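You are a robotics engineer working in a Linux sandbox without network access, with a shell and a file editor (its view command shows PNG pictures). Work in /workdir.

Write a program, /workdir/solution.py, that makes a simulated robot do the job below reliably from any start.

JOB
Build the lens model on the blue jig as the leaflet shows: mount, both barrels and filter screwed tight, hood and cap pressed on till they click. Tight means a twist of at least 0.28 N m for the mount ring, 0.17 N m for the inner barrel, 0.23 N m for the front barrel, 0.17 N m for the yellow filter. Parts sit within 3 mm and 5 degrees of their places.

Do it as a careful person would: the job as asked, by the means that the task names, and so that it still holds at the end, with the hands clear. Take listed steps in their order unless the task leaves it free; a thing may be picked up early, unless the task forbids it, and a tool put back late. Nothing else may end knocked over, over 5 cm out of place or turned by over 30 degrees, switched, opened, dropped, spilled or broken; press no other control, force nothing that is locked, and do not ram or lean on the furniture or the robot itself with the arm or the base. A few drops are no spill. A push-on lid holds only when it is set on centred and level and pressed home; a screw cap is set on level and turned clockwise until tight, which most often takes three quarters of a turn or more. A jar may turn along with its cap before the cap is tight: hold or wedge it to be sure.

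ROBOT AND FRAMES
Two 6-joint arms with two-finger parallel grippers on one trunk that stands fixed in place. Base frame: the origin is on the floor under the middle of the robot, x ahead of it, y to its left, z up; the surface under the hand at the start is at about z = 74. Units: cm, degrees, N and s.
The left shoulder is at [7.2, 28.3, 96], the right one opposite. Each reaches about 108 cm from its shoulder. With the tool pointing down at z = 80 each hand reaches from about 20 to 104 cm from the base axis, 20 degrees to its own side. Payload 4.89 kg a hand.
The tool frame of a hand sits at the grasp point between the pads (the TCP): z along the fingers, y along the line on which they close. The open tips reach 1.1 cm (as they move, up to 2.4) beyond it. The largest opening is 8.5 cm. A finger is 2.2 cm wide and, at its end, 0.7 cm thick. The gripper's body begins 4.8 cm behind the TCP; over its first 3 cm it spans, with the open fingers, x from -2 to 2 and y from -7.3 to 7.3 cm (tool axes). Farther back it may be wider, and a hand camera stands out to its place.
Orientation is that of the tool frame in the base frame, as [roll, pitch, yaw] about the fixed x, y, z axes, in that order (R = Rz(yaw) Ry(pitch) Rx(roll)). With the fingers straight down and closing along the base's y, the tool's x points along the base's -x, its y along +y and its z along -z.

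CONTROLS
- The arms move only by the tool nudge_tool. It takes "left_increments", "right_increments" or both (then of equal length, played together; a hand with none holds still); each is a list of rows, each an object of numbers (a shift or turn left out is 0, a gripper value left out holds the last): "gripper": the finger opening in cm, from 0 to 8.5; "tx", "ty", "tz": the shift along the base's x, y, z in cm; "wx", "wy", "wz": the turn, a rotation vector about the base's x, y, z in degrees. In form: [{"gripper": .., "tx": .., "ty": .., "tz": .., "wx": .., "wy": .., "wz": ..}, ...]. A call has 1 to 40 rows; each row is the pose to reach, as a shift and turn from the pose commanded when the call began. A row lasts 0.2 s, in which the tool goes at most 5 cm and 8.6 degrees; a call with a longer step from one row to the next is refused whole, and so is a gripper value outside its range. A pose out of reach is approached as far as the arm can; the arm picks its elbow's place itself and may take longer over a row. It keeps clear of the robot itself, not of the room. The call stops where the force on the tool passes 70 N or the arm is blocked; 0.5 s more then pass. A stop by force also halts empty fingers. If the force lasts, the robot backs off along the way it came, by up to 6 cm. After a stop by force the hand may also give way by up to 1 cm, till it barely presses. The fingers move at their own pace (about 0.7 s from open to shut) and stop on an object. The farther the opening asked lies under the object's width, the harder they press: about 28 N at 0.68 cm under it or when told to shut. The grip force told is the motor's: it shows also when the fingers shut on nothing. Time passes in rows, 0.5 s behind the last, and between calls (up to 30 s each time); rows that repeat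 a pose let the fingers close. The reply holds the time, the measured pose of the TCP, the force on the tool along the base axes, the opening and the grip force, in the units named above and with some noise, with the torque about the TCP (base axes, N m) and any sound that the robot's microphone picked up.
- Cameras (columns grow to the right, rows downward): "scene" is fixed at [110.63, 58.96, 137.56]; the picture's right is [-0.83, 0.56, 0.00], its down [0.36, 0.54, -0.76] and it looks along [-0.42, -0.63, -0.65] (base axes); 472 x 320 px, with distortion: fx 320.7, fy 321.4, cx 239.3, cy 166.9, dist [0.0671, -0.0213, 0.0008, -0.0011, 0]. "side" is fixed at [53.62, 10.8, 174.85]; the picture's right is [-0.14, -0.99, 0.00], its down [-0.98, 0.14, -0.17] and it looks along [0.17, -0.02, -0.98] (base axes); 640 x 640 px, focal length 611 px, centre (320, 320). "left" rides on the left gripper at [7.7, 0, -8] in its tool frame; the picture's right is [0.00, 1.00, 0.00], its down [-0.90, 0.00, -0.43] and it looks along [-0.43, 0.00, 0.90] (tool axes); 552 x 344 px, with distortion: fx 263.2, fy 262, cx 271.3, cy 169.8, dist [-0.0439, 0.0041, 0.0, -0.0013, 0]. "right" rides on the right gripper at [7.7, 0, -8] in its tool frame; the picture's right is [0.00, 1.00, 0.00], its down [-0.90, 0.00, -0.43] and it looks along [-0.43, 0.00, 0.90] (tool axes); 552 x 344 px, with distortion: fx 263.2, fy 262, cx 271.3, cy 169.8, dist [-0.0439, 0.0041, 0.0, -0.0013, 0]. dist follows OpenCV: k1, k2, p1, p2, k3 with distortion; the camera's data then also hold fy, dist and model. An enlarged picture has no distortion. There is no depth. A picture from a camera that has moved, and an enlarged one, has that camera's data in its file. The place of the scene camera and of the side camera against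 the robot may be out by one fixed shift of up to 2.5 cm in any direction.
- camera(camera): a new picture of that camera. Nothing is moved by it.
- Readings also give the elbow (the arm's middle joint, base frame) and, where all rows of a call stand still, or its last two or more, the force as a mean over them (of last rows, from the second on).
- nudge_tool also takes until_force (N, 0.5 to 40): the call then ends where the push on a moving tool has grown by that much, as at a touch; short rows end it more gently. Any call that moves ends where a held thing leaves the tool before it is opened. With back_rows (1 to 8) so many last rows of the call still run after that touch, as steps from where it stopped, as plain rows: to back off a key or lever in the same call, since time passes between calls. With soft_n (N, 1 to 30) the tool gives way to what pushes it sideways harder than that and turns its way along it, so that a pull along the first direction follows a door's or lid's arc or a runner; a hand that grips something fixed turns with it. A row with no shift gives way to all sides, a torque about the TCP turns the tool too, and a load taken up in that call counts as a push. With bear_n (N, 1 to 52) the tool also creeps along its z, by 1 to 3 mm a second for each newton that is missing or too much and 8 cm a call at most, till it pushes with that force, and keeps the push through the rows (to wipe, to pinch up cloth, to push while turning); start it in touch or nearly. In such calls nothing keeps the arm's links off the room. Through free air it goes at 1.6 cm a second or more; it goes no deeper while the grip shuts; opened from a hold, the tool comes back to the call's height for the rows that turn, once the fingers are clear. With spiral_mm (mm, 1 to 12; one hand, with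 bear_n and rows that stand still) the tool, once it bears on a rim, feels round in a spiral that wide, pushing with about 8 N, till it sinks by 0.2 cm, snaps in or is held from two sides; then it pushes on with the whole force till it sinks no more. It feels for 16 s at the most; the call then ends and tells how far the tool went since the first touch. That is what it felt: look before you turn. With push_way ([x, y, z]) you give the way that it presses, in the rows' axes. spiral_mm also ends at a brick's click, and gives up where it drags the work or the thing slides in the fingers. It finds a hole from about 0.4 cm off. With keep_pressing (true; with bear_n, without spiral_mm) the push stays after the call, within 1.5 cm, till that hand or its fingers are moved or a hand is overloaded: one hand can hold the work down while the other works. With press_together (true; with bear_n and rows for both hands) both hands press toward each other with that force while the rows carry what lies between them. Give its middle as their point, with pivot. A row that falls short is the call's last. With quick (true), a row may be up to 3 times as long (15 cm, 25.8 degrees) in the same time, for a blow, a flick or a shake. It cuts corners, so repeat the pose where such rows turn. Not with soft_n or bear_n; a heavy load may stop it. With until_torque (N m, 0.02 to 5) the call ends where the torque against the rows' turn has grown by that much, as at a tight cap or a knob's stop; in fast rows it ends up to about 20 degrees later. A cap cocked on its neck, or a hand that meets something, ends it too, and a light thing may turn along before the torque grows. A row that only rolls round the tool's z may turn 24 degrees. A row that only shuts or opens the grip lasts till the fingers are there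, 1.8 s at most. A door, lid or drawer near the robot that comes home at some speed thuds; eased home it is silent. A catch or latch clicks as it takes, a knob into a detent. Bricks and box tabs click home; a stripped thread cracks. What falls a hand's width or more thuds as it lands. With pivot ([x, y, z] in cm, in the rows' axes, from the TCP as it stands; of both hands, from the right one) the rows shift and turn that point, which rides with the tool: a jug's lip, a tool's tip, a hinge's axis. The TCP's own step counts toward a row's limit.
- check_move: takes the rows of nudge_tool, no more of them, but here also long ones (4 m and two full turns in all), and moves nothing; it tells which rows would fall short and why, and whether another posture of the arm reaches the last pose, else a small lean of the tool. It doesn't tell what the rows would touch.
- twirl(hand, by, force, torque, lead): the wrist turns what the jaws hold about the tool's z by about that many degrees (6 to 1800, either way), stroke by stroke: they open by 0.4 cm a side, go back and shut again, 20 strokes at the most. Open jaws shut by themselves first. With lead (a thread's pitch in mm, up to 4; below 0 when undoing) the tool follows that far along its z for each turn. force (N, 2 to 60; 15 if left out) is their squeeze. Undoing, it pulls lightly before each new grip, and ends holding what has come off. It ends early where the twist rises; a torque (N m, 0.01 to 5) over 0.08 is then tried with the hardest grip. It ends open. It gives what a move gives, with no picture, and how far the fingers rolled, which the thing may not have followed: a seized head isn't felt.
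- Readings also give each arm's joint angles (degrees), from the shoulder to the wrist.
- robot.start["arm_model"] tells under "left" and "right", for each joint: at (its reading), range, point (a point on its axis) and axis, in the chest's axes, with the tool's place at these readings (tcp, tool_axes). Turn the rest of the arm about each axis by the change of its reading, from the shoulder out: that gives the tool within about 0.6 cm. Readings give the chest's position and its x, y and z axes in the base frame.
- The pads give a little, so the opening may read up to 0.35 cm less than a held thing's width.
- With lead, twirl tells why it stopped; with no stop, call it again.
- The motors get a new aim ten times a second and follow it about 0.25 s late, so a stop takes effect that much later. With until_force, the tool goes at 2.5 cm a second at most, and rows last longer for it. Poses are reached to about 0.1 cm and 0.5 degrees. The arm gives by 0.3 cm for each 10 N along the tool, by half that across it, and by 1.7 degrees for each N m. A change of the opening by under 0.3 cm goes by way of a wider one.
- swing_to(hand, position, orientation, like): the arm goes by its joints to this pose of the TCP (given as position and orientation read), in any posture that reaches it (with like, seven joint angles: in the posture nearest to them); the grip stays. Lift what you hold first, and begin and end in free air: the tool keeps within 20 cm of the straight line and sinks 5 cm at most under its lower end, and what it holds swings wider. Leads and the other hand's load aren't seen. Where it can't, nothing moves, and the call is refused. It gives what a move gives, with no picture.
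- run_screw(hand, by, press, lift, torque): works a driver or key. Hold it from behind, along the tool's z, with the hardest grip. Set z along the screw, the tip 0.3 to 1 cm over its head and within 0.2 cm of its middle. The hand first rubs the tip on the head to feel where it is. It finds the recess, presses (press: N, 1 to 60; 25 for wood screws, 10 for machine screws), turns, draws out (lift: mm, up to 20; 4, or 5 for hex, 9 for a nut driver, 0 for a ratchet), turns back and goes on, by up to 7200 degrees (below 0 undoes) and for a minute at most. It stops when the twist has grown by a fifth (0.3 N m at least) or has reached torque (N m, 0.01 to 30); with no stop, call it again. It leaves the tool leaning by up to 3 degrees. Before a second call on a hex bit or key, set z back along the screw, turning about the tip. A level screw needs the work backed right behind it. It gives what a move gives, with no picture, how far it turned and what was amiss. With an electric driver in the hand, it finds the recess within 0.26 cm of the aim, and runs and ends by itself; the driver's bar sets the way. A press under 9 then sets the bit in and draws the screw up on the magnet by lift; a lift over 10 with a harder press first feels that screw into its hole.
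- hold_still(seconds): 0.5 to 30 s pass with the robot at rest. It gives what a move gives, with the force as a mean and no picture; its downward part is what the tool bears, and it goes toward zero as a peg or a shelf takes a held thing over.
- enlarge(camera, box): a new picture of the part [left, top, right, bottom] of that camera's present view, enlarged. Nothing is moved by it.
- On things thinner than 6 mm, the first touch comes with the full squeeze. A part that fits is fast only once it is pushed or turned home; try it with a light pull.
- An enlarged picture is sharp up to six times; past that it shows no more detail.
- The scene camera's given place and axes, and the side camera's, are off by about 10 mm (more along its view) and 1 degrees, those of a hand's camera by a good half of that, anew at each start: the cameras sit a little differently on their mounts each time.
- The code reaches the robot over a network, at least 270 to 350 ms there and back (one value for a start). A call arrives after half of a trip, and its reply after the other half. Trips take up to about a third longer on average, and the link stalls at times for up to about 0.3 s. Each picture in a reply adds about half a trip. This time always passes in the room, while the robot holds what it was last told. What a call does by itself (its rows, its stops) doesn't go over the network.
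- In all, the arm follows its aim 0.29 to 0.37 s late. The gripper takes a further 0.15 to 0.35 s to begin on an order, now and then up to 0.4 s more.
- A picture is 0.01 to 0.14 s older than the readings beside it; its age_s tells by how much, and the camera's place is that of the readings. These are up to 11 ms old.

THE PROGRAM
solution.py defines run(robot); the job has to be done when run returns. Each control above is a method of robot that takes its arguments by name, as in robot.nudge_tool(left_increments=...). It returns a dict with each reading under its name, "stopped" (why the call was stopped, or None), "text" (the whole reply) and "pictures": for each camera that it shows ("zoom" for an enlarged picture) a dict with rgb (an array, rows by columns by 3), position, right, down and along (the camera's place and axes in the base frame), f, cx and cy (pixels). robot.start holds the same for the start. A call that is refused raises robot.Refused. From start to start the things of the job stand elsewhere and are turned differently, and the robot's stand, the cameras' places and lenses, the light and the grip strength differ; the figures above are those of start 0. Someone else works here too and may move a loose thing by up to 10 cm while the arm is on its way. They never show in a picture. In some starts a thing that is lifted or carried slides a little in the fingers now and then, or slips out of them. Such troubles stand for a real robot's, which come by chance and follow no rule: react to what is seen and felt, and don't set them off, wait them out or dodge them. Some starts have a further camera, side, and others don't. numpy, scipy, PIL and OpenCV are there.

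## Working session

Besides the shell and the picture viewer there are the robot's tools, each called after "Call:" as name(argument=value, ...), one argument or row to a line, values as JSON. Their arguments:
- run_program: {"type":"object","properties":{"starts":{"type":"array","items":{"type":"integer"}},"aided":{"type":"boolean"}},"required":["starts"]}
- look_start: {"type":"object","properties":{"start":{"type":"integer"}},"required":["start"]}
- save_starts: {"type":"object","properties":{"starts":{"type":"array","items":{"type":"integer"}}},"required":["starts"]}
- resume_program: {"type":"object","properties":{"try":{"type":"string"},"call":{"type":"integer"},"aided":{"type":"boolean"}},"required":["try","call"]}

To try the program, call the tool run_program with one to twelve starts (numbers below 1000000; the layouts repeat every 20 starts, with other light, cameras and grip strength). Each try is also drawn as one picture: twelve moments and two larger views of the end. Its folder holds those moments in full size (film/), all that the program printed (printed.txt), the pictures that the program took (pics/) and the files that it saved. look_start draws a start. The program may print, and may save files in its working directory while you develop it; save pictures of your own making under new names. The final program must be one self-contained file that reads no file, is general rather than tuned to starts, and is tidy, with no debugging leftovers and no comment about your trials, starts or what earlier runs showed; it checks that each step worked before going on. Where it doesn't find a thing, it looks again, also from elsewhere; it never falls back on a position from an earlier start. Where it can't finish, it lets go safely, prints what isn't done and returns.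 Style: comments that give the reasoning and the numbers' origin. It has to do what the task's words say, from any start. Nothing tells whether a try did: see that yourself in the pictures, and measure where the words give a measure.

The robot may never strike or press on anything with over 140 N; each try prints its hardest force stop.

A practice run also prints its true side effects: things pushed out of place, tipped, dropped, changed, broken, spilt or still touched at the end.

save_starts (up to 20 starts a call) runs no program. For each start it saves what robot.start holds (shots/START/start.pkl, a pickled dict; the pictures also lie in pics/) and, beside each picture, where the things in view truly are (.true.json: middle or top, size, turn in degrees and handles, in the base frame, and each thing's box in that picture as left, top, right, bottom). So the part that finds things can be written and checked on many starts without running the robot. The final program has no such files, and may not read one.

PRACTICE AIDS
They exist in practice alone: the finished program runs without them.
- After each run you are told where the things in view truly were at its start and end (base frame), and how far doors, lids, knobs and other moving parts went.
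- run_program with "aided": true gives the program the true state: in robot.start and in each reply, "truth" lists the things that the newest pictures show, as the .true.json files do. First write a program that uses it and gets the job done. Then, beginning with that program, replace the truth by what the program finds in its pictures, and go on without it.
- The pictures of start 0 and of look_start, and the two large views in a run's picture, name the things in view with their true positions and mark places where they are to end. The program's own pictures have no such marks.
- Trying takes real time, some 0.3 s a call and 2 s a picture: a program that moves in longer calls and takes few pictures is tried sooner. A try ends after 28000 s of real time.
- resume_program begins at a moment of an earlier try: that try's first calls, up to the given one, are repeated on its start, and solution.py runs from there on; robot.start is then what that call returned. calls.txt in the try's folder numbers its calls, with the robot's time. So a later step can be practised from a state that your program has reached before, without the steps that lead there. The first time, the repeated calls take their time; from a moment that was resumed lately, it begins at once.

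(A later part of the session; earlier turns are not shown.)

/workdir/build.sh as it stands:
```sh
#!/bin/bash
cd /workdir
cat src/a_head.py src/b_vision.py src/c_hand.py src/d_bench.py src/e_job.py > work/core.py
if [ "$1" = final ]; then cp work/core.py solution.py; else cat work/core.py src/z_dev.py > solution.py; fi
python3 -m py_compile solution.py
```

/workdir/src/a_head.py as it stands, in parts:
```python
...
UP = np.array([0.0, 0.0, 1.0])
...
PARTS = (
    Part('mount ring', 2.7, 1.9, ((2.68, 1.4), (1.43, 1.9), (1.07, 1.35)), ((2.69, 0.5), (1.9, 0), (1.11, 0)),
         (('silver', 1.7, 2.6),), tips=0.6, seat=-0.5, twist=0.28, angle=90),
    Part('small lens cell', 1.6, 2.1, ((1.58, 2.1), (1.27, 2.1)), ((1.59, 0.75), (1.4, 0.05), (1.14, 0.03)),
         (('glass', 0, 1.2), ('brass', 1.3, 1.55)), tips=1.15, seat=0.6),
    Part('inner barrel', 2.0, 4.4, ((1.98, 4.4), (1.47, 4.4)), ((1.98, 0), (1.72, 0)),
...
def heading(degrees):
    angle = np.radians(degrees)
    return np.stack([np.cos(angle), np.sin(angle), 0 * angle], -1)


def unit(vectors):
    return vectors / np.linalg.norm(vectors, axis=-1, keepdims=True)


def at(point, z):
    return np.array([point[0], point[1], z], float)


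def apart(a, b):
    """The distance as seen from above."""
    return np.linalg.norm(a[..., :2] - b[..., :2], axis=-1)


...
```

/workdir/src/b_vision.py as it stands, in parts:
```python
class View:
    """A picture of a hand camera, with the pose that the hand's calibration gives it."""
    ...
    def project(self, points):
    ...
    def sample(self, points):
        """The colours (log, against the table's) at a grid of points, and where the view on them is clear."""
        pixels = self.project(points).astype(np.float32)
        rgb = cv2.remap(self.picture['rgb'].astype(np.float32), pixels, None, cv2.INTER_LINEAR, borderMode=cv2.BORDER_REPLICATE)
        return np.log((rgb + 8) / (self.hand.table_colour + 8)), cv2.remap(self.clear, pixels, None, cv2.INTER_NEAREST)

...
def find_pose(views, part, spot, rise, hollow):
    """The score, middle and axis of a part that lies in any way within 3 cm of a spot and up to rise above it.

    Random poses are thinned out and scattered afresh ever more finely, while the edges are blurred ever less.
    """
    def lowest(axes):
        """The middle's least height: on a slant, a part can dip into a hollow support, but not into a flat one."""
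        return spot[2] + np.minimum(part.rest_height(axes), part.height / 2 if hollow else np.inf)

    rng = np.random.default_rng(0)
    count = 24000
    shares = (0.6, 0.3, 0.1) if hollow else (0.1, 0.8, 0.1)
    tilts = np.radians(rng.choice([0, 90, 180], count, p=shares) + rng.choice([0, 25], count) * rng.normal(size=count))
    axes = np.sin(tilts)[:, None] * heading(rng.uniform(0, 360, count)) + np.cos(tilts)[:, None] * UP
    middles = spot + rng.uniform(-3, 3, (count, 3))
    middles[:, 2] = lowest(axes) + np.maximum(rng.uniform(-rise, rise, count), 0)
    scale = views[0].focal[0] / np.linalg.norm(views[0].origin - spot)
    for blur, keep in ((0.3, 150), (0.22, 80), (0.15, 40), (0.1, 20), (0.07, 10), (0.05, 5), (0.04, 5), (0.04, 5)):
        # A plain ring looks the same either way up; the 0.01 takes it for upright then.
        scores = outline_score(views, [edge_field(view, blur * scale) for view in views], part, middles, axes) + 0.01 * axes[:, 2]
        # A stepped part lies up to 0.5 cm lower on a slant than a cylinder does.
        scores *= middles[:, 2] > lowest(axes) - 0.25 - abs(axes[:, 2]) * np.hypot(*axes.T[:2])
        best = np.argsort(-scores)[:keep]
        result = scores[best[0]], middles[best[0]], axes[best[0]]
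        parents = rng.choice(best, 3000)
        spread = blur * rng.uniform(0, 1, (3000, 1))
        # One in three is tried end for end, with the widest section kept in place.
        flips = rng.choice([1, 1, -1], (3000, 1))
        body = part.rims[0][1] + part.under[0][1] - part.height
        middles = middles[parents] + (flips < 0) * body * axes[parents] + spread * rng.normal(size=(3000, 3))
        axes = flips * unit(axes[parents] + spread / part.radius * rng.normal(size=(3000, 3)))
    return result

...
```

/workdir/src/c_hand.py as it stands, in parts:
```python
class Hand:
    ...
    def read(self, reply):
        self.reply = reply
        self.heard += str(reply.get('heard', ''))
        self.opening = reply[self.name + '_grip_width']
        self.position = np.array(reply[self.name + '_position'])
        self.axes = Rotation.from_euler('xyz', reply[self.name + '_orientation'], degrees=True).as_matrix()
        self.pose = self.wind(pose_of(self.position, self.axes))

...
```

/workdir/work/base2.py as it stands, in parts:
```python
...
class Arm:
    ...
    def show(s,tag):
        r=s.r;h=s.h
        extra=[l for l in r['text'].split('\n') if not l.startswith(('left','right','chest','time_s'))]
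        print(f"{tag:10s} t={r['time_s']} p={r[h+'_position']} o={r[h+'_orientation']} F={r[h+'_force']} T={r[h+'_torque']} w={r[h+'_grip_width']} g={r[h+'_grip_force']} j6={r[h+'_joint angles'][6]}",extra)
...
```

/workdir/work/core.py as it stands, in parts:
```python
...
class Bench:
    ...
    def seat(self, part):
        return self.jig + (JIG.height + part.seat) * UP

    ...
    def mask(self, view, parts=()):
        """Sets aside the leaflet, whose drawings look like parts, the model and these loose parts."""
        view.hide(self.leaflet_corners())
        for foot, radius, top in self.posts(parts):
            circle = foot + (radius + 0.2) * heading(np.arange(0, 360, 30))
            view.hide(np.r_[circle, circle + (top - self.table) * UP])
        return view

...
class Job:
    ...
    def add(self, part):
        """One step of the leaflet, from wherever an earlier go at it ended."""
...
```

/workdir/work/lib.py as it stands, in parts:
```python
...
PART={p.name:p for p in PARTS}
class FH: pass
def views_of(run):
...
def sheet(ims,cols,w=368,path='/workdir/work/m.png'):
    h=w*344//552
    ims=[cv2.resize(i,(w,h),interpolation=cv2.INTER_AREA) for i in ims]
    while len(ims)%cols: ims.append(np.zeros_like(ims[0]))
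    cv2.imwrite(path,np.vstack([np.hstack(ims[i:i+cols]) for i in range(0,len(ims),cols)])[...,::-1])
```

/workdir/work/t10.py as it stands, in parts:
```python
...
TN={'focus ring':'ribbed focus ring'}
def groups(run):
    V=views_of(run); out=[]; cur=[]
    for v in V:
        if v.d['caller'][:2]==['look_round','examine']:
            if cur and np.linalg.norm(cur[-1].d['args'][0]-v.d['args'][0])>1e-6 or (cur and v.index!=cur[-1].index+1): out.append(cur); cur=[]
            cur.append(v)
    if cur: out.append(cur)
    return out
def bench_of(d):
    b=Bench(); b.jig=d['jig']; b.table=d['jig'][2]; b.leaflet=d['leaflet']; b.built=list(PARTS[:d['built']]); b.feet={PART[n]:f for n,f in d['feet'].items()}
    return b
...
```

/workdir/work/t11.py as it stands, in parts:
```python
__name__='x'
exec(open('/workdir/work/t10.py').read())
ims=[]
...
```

View /workdir/work/m.png

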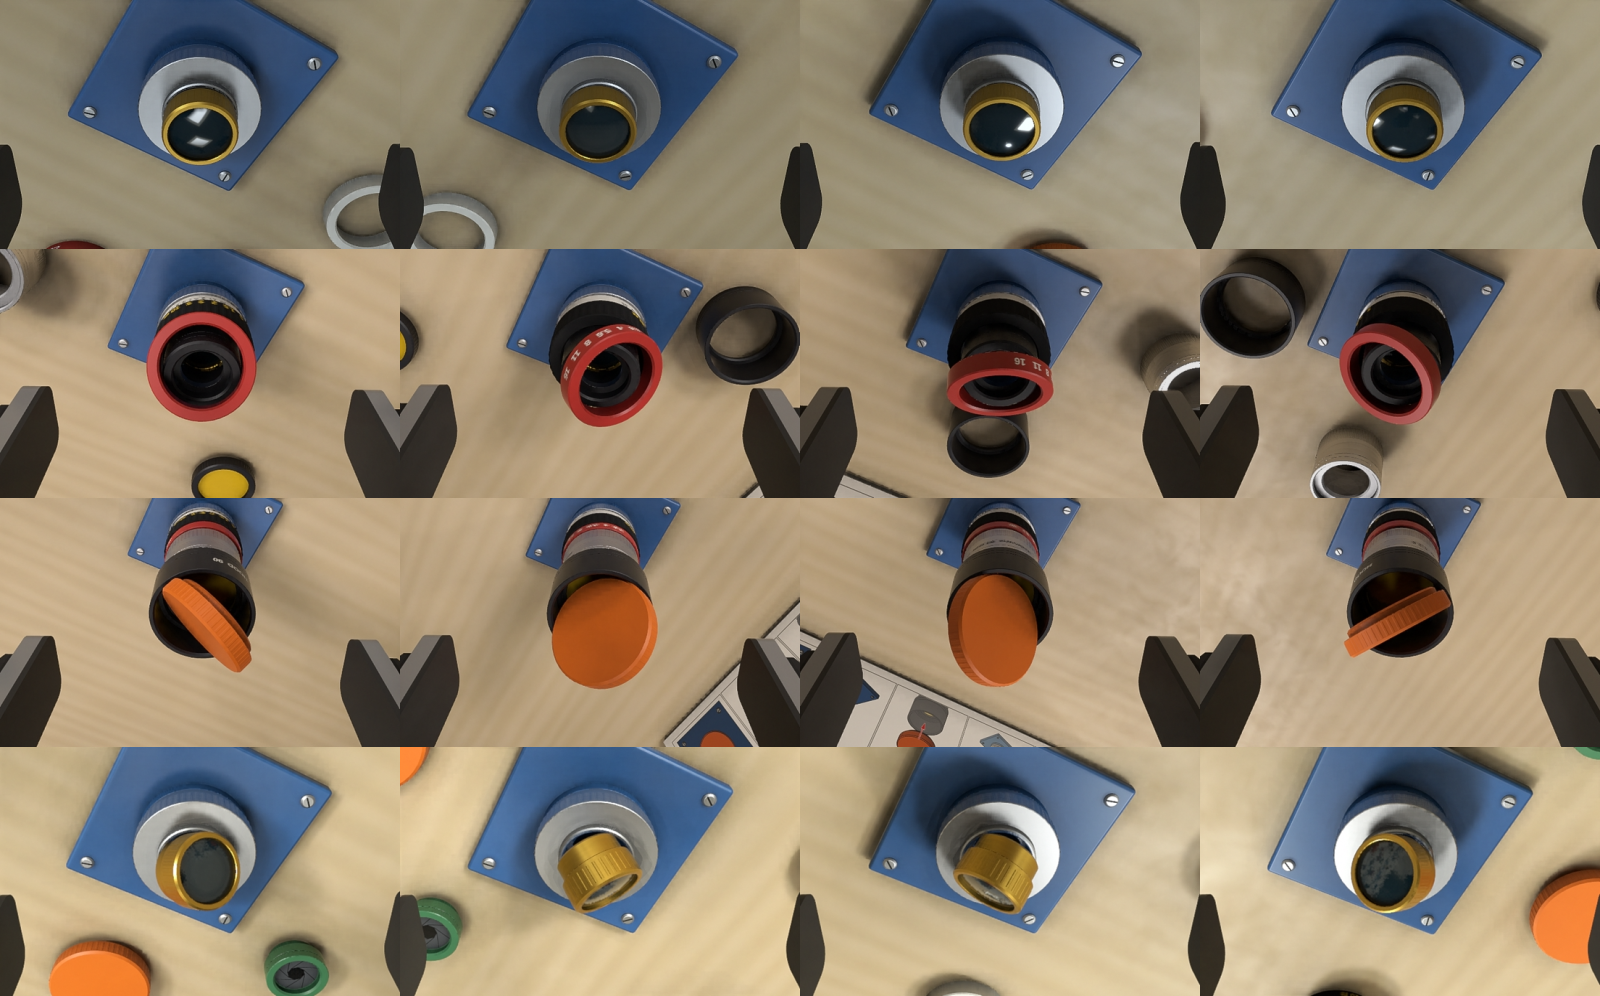

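```bash
cd /workdir && cat > work/t12.py <<'E'
__name__='x'
exec(open('/workdir/work/t10.py').read())
rows=[]; data=[]
for run in sorted(glob.glob('/workdir/runs/01[678]_*')):
    run=run.split('/')[-1]
    if run in ('018_start10',): continue
    for g in groups(run):
        p=g[0].part
        if p not in PARTS[3:6] or len(g)<4: continue
        t={}
        for v in g: t.update(v.d['truth'])
        t=t.get(TN.get(p.name,p.name))
        if not t or t['tilt'] not in (0,180) or t['centre'][2]>75.2 or apart(np.array(t['centre']),g[0].d['args'][0])>2.5: continue
        s,m,a=find_pose(g,p,at(t['centre'],g[0].d['jig'][2]),0.3,False)
        data.append((run,g[0].index,p.name,t['tilt'],m,a))
        print(run,g[0].index,p.name,t['tilt'],f'{s:.2f}',m,flush=True)
pickle.dump(data,open('/workdir/work/rings.pkl','wb'))
E
python3 work/t12.py
cat > work/t13.py <<'E'
__name__='x'
exec(open('/workdir/work/t10.py').read())
data=pickle.load(open('/workdir/work/rings.pkl','rb'))
rows=[]
for run,k,name,tilt,m,a in sorted(data,key=lambda d:(d[2],d[3])):
    g=views_of(run)[k:k+4]; p=PART[name]
    ang=np.arange(0,360,0.3); zs=np.arange(p.height/2+0.1,-p.height/2-0.1,-0.014)
    n=heading(ang); P=m+p.rims[0][0]*n[None]+zs[:,None,None]*UP
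    F=np.array([(n*unit(v.origin-m)).sum(-1) for v in g]).argmax(0)
    im=np.zeros(P.shape[:2]+(3,),np.uint8)
    for i,v in enumerate(g):
        r=cv2.remap(v.picture['rgb'],v.project(P).astype(np.float32),None,cv2.INTER_CUBIC); im[:,F==i]=r[:,F==i]
    im=np.hstack([np.zeros((len(zs),110,3),np.uint8),im]); cv2.putText(im,f'{run[1:3]}/{run[9:]} {tilt}',(2,30),0,0.55,(255,255,0),1)
    rows.append(im)
cv2.imwrite('/workdir/work/m.png',np.vstack(rows)[...,::-1])
E
python3 work/t13.py
```

```text
016_start11 18 focus ring 0 0.36 [71.48 25.38 74.85]
016_start13 18 aperture ring 0 0.44 [ 85.37 -32.71  74.46]
016_start13 28 aperture ring 180 0.43 [ 84.45 -28.07  74.47]
016_start13 32 aperture ring 180 0.42 [ 84.46 -28.09  74.46]
016_start13 36 aperture ring 0 0.43 [ 83.36 -25.84  74.46]
016_start13 46 aperture ring 0 0.45 [ 83.34 -25.84  74.45]
016_start18 18 scale ring 0 0.47 [73.24 12.65 74.51]
016_start18 28 scale ring 180 0.44 [73.09 14.52 74.51]
016_start18 32 scale ring 180 0.46 [73.08 14.52 74.51]
016_start18 46 scale ring 0 0.47 [74.08 16.79 74.53]
017_start19 40 scale ring 0 0.47 [68.93 16.99 74.48]
017_start19 60 aperture ring 0 0.48 [ 79.23 -22.17  74.46]
017_start26 40 scale ring 0 0.47 [75.33 17.1  74.5 ]
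018_start28 60 aperture ring 0 0.45 [74.94 -8.45 74.45]
018_start29 42 focus ring 180 0.36 [81.02  9.09 74.86]
018_start31 72 focus ring 180 0.35 [87.12 -4.2  74.87]
018_start42 40 scale ring 180 0.46 [73.79 18.63 74.49]
018_start42 80 aperture ring 0 0.46 [58.42  4.88 74.5 ]
```

View /workdir/work/m.png

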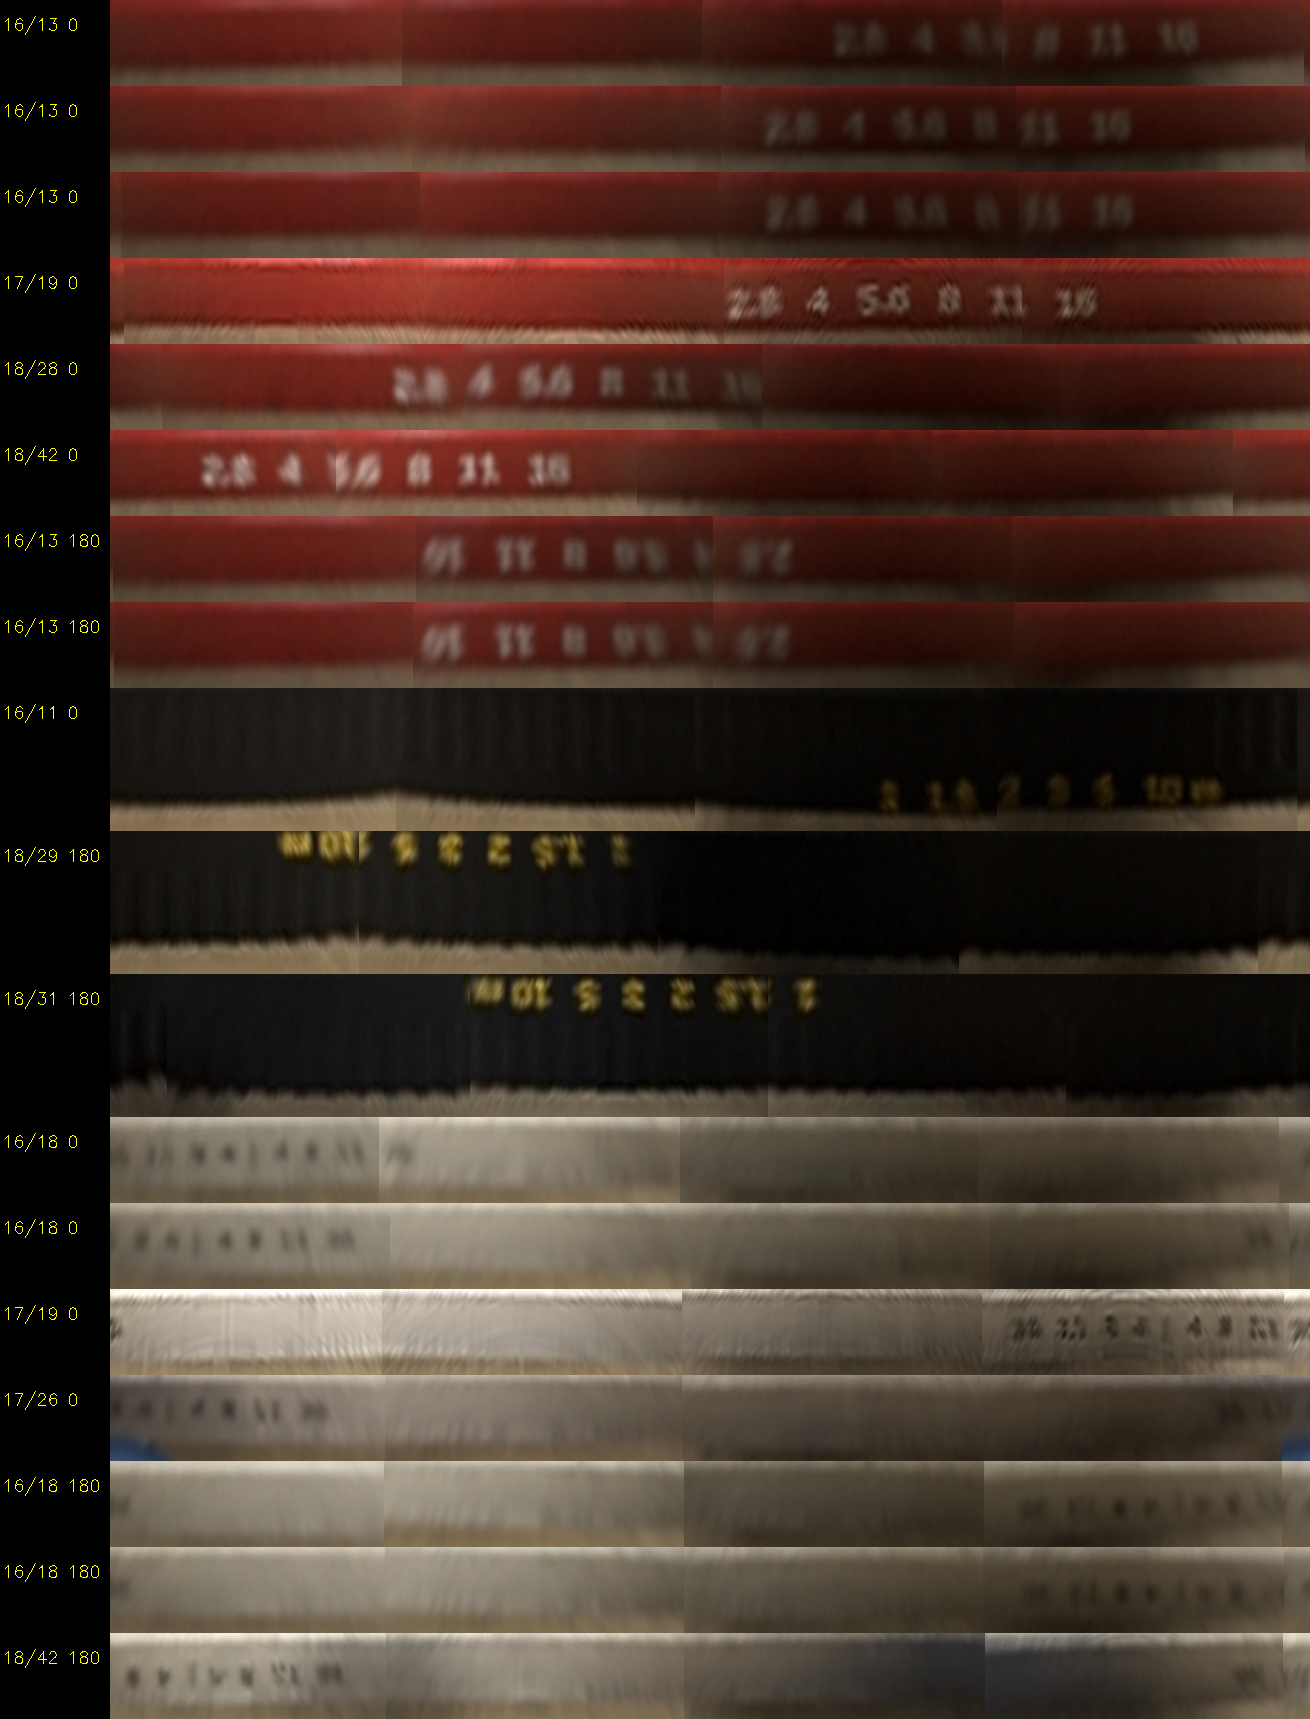

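```bash
cd /workdir && cat > work/t14.py <<'E'
__name__='x'
exec(open('/workdir/work/t10.py').read())
from scipy.ndimage import median_filter, gaussian_filter
LABEL={'scale ring':('16  11  8  4  |  4  8  11  16',-0.38,0.5),'focus ring':('1   1.5   2   3   5   10 m',0.5,0.3),'aperture ring':('2.8   4   5.6   8   11   16',0.49,0.5)}
STEP=0.02
def lettering(text,em):
    size=em/STEP*4
    widths=np.array([{' ':.278,'.':.278,'|':.28,'m':.889}.get(c,.556) for c in text])*size
    im=np.zeros((int(1.2*size),int(widths.sum()+size)),np.uint8)
    scale=0.62*size/21
    for c,x in zip(text,size/2+widths.cumsum()-widths/2):
        w=cv2.getTextSize(c,0,scale,0)[0][0]
        cv2.putText(im,c,(int(x-w/2),int(0.91*size)),0,scale,255,int(0.12*size))
    im=cv2.resize(im,None,fx=.25,fy=.25,interpolation=cv2.INTER_AREA).astype(np.float32)
    im=cv2.GaussianBlur(im,(0,0),1)
    return im-im.mean(1,keepdims=True)
def read(views,part,middle,axis,em=None,show=None):
    text,e,z=LABEL[part.name]; e=em or e
    T=lettering(text,abs(e))*np.sign(e)
    radius=part.rims[0][0]; out=[]
    for sign in (1,-1):
        axes=Rotation.align_vectors([sign*axis],[UP])[0].as_matrix()
        spokes=heading(np.degrees(np.arange(0,2*np.pi,STEP/radius)))@axes.T
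        hs=z-part.height/2-STEP*(np.arange(len(T)+10)-(len(T)+9)/2)
        P=middle+radius*spokes+hs[:,None,None]*axes[:,2]
        total=0; energy=0
        for v in views:
            c,clear=v.sample(P); g=c[...,1]
            ink=g-gaussian_filter1d(g,0.2/STEP,axis=1,mode='wrap')
            w=np.maximum((spokes*unit(v.origin-P[0])).sum(-1)-0.25,0)
            ink=(ink*clear*w).astype(np.float32)
            if show is not None and sign==1: show.append(ink)
            corr=cv2.matchTemplate(np.hstack([ink,ink[:,:T.shape[1]-1]]),T,cv2.TM_CCORR)
            total=total+maximum_filter(corr,5,mode='wrap'); energy+=(ink**2).sum()
        out.append(total.max()/np.sqrt(energy*(T**2).sum()))
    return out
if sys.argv[0].endswith('t14.py'):
  data=pickle.load(open('/workdir/work/rings.pkl','rb'))
  for run,k,name,tilt,m,a in sorted(data,key=lambda d:(d[2],d[3])):
    g=views_of(run)[k:k+4]; p=PART[name]; a=a*np.sign(a[2])
    e=LABEL[name][1]
    print(run,name,tilt,*[np.array(read(g,p,m,a,e*f)) for f in (0.94,0.97,1,1.03,1.06)])
  cv2.imwrite('/workdir/work/m.png',cv2.resize(np.vstack([cv2.copyMakeBorder(lettering(t,abs(e)),0,0,0,400,0)[:,:320] for t,e,z in LABEL.values()]).clip(0,255),None,fx=4,fy=4))
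E
python3 work/t14.py
```

```text
Traceback (most recent call last):
  File "/workdir/work/t14.py", line 42, in <module>
    print(run,name,tilt,*[np.array(read(g,p,m,a,e*f)) for f in (0.94,0.97,1,1.03,1.06)])
                                   ~~~~^^^^^^^^^^^^^
  File "/workdir/work/t14.py", line 33, in read
    corr=cv2.matchTemplate(np.hstack([ink,ink[:,:T.shape[1]-1]]),T,cv2.TM_CCORR)
cv2.error: OpenCV(4.12.0) /io/opencv/modules/imgproc/src/templmatch.cpp:1168: error: (-215:Assertion failed) (depth == CV_8U || depth == CV_32F) && type == _templ.type() && _img.dims() <= 2 in function 'matchTemplate'
```

View /workdir/work/m.png

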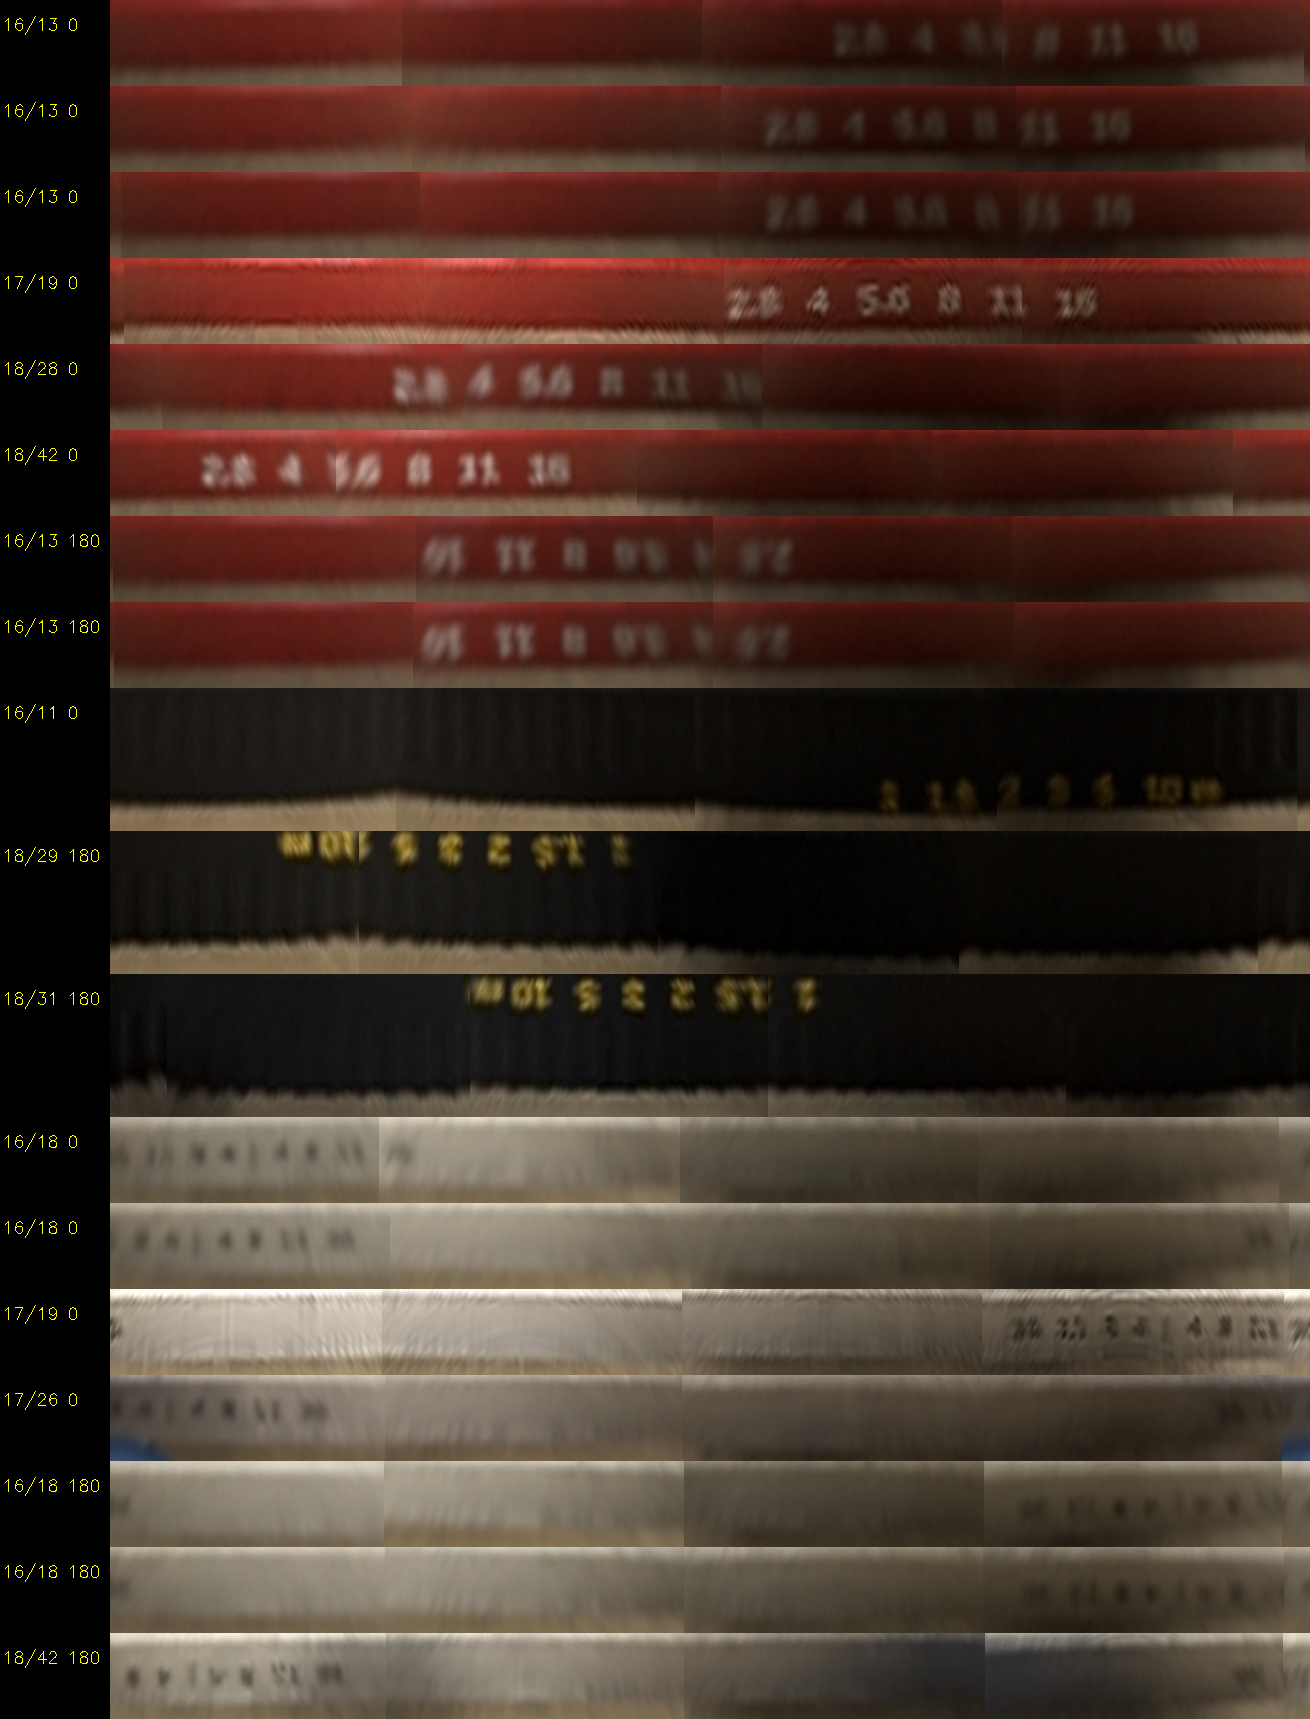

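```bash
cd /workdir && sed -i 's/T=lettering(text,abs(e))\*np.sign(e)/T=np.float32(lettering(text,abs(e))*np.sign(e))/' work/t14.py && python3 work/t14.py
```

```text
016_start13 aperture ring 0 [0.52 0.34] [0.63 0.35] [0.67 0.36] [0.59 0.33] [0.34 0.29]
016_start13 aperture ring 0 [0.56 0.45] [0.68 0.47] [0.74 0.49] [0.69 0.45] [0.48 0.39]
016_start13 aperture ring 0 [0.48 0.38] [0.63 0.41] [0.67 0.43] [0.64 0.42] [0.46 0.37]
017_start19 aperture ring 0 [0.45 0.38] [0.62 0.43] [0.7  0.46] [0.67 0.44] [0.5  0.41]
018_start28 aperture ring 0 [0.47 0.4 ] [0.6  0.45] [0.66 0.46] [0.63 0.42] [0.5  0.39]
018_start42 aperture ring 0 [0.45 0.4 ] [0.64 0.39] [0.67 0.38] [0.64 0.35] [0.46 0.3 ]
016_start13 aperture ring 180 [0.39 0.43] [0.43 0.58] [0.43 0.63] [0.4  0.62] [0.36 0.5 ]
016_start13 aperture ring 180 [0.38 0.46] [0.41 0.57] [0.42 0.61] [0.38 0.57] [0.34 0.44]
016_start11 focus ring 0 [0.5 0.1] [0.56 0.09] [0.57 0.07] [0.48 0.07] [0.32 0.08]
018_start29 focus ring 180 [0.1  0.38] [0.11 0.39] [0.1 0.4] [0.1  0.34] [0.09 0.28]
018_start31 focus ring 180 [0.09 0.49] [0.11 0.61] [0.08 0.61] [0.1  0.51] [0.1 0.4]
016_start18 scale ring 0 [0.52 0.51] [0.6  0.58] [0.58 0.55] [0.48 0.44] [0.35 0.33]
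016_start18 scale ring 0 [0.55 0.5 ] [0.63 0.59] [0.62 0.6 ] [0.52 0.49] [0.38 0.36]
017_start19 scale ring 0 [0.5 0.5] [0.63 0.59] [0.61 0.56] [0.46 0.43] [0.31 0.28]
017_start26 scale ring 0 [0.54 0.51] [0.62 0.59] [0.61 0.59] [0.52 0.51] [0.38 0.37]
016_start18 scale ring 180 [0.44 0.49] [0.51 0.53] [0.52 0.52] [0.44 0.46] [0.32 0.34]
016_start18 scale ring 180 [0.5  0.54] [0.57 0.59] [0.57 0.59] [0.48 0.51] [0.36 0.38]
018_start42 scale ring 180 [0.52 0.53] [0.6  0.63] [0.58 0.62] [0.46 0.51] [0.32 0.36][ WARN:0@16.819] global loadsave.cpp:1063 imwrite_ Unsupported depth image for selected encoder is fallbacked to CV_8U.
```

```bash
cd /workdir && cat > work/t15.py <<'E'
__name__='x'
exec(open('/workdir/work/t10.py').read())
cases=[]
for run in sorted(glob.glob('/workdir/runs/01[678]_*')):
    run=run.split('/')[-1]; seen=set()
    for g in groups(run):
        d=g[0].d; b=bench_of(d); p=g[0].part
        if len(g)<3: continue
        t={}
        for v in g: t.update(v.d['truth'])
        t=t.get(TN.get(p.name,p.name))
        if not t: continue
        on=apart(d['args'][0],b.jig)<0.01
        dist=apart(np.array(t['centre']),d['args'][0]); there=dist<2
        if 2<=dist<7 and not on: continue
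        if there and not on and t['centre'][2]>77: continue
        key=(p.name,on,there,t['tilt']//20 if there else 0)
        if key in seen: continue
        seen.add(key)
        if there and not on and t['tilt']<3 and len(cases)%3: continue
        if not on:
            for v in g: b.mask(v,b.feet)
        for v in g: v.d=None; v.hand={k:getattr(v.hand,k) for k in ('mount_error','table_colour')}
        cases.append((run,g[0].index,p.name,on,there,t,[dict(v.__dict__,part=None) for v in g],b.seat(p) if on else at(d['args'][0],b.table),b.top()))
pickle.dump(cases,open('/workdir/work/cases.pkl','wb')); print(len(cases))
E
python3 work/t15.py
cat > work/t16.py <<'E'
__name__='x'
exec(open('/workdir/work/lib.py').read())
cases=pickle.load(open('/workdir/work/cases.pkl','rb'))
mode=sys.argv[1]; half=int(sys.argv[2])
cases=[c for c in cases if mode=='all' or (mode=='on')==c[3]]
for run,k,name,on,there,t,vs,spot,top in cases[half::2]:
    g=[]
    for d in vs:
        v=View.__new__(View); v.__dict__.update(d); h=FH(); h.__dict__.update(d['hand']); v.hand=h; g.append(v)
    p=PART[name]; t0=time.time()
    s,m,a=find_pose(g,p,spot,top-spot[2]+p.radius/2 if on else 2.0,on)
    tilt=np.degrees(np.arccos(a[2])); e=np.linalg.norm(m-t['centre']); dt=abs(tilt-t['tilt'])
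    if p in PARTS[3:6]: dt=min(dt,abs(180-tilt-t['tilt']))
    verdict='neg' if not there else 'ok ' if e<0.35 and dt<9 else 'BAD'
    print(verdict,f'{s:.2f}',run[1:],k,name,'on' if on else '',f'tilt {tilt:.0f}/{t["tilt"]} err {e:.2f} {time.time()-t0:.0f}s',flush=True)
E
cat > work/p16.sh <<'E'
cd /workdir; export OMP_NUM_THREADS=1 OPENBLAS_NUM_THREADS=1
python3 work/t16.py $1 0 > /tmp/a.txt & python3 work/t16.py $1 1 > /tmp/b.txt; wait; cat /tmp/a.txt /tmp/b.txt | sort > /tmp/c.txt
grep BAD /tmp/c.txt; echo ok $(grep -c ^ok /tmp/c.txt); grep ^ok /tmp/c.txt | head -4;  echo neg $(grep -c ^neg /tmp/c.txt); grep ^neg /tmp/c.txt | tail -4
E
python3 - <<'E'
p='/workdir/src/b_vision.py'; s=open(p).read()
s=s.replace("within 3 cm of a spot","within 1.5 cm of a spot").replace("rng.uniform(-3, 3, (count, 3))","rng.uniform(-1.5, 1.5, (count, 3))")
s=s.replace('''    shares = (0.6, 0.3, 0.1) if hollow else (0.1, 0.8, 0.1)
    tilts = np.radians(rng.choice([0, 90, 180], count, p=shares) + rng.choice([0, 25], count) * rng.normal(size=count))
''','''    tilts = np.radians(rng.choice([0, 90, 90, 180], count) + rng.choice([0, 30, 30], count) * rng.normal(size=count))
''')
open(p,'w').write(s)
E
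./build.sh final; bash work/p16.sh all
```

```text
84
BAD 0.23 18_start28 130 hood cap on tilt 175/60 err 1.05 4s
BAD 0.27 16_start16 70 small lens cell  tilt 104/78 err 0.15 6s
BAD 0.27 18_start28 50 aperture ring on tilt 20/28 err 0.46 4s
BAD 0.28 18_start29 210 hood cap  tilt 178/180 err 2.11 4s
BAD 0.33 18_start40 42 small lens cell on tilt 140/43 err 0.32 5s
BAD 0.35 18_start31 50 small lens cell on tilt 171/0 err 0.27 5s
BAD 0.37 18_start23 42 small lens cell on tilt 171/0 err 0.23 6s
ok 53
ok  0.30 16_start11 32 focus ring  tilt 90/90 err 0.11 4s
ok  0.30 18_start34 60 scale ring on tilt 2/0 err 0.11 4s
ok  0.32 18_start40 128 front barrel  tilt 89/90 err 0.06 5s
ok  0.33 18_start23 138 front barrel  tilt 88/90 err 0.08 4s
neg 24
neg 0.19 18_start40 140 front barrel on tilt 24/90 err 23.43 5s
neg 0.21 18_start23 30 small lens cell  tilt 61/0 err 48.17 5s
neg 0.25 18_start23 164 yellow filter  tilt 61/7 err 59.10 5s
neg 0.25 18_start23 96 iris unit  tilt 61/31 err 47.92 4s
```

```bash
cd /workdir && python3 - <<'E'
p='/workdir/src/b_vision.py'; s=open(p).read()
s=s.replace('''        best = np.argsort(-scores)[:keep]
''','''        # Of poses that point the same way to within 15 degrees only the best is kept, so that rival guesses survive.
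        order = np.argsort(-scores)
        best = order[np.sort(np.unique(np.round(4 * axes[order]), axis=0, return_index=True)[1])[:keep]]
''')
s=s.replace("((0.3, 150), (0.22, 80), (0.15, 40), (0.1, 20), (0.07, 10), (0.05, 5), (0.04, 5), (0.04, 5))","((0.25, 120), (0.18, 80), (0.13, 50), (0.1, 30), (0.07, 15), (0.05, 8), (0.04, 3), (0.04, 1), (0.04, 1))")
s=s.replace("rng.choice(best, 3000)","rng.choice(best, 5000)").replace("(3000, ","(5000, ")
open(p,'w').write(s)
E
./build.sh final; bash work/p16.sh all
```

```text
BAD 0.27 18_start29 210 hood cap  tilt 1/180 err 0.11 4s
ok 59
ok  0.30 18_start34 60 scale ring on tilt 2/0 err 0.11 5s
ok  0.31 16_start11 32 focus ring  tilt 90/90 err 0.11 7s
ok  0.31 18_start28 130 hood cap on tilt 61/60 err 0.08 4s
ok  0.32 18_start40 128 front barrel  tilt 89/90 err 0.06 7s
neg 24
neg 0.21 18_start23 30 small lens cell  tilt 61/0 err 47.72 6s
neg 0.21 18_start40 140 front barrel on tilt 6/90 err 22.89 6s
neg 0.24 18_start23 164 yellow filter  tilt 61/7 err 58.59 6s
neg 0.25 18_start23 96 iris unit  tilt 61/31 err 47.92 5s
```

```bash
cd /workdir && cat > work/t11.py <<'E'
__name__='x'
exec(open('/workdir/work/t10.py').read())
ims=[]
def outline(v,p,m,a):
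    im=v.picture['rgb'].copy(); F=Rotation.align_vectors([a],[UP])[0].as_matrix()
    for rims,col in ((p.rims,(0,255,0)),(p.under,(0,255,255))):
        for r,z in rims:
            for u in v.project(m+(z-p.height/2)*a+r*heading(np.arange(0,360,12))@F.T): cv2.circle(im,tuple(u.round().astype(int).tolist()),1,col,-1)
    c=v.project(m).astype(int); x0=int(np.clip(c[0]-160,0,552-320)); y0=int(np.clip(c[1]-100,0,144))
    return im[y0:y0+200,x0:x0+320]
for run,k in (('018_start29',210),('016_start13',60),('016_start15',92)):
    V=views_of(run); g=V[k:k+4]; p=g[0].part; t=g[0].d['truth'][p.name]
    s,m,a=find_pose(g,p,at(t['centre'],g[0].d['jig'][2]),1.0,False); print(run,p.name,s,m,a,t['centre'],t['tilt'])
    ims+=[outline(v,p,m,a) for v in g]
sheet(ims,4,480)
E
python3 work/t11.py
```

```text
018_start29 hood cap 0.27857958539604477 [86.34  5.56 74.5 ] [ 0.01 -0.01  1.  ] [86.4, 5.6, 74.6] 180
016_start13 hood cap 0.3793302078964956 [ 77.11 -16.46  74.67] [ 0.  0. -1.] [77.1, -16.5, 74.6] 180
016_start15 iris unit 0.34418819665728545 [59.75 -1.39 75.73] [ 0.02  1.   -0.01] [59.8, -1.3, 75.7] 90
```

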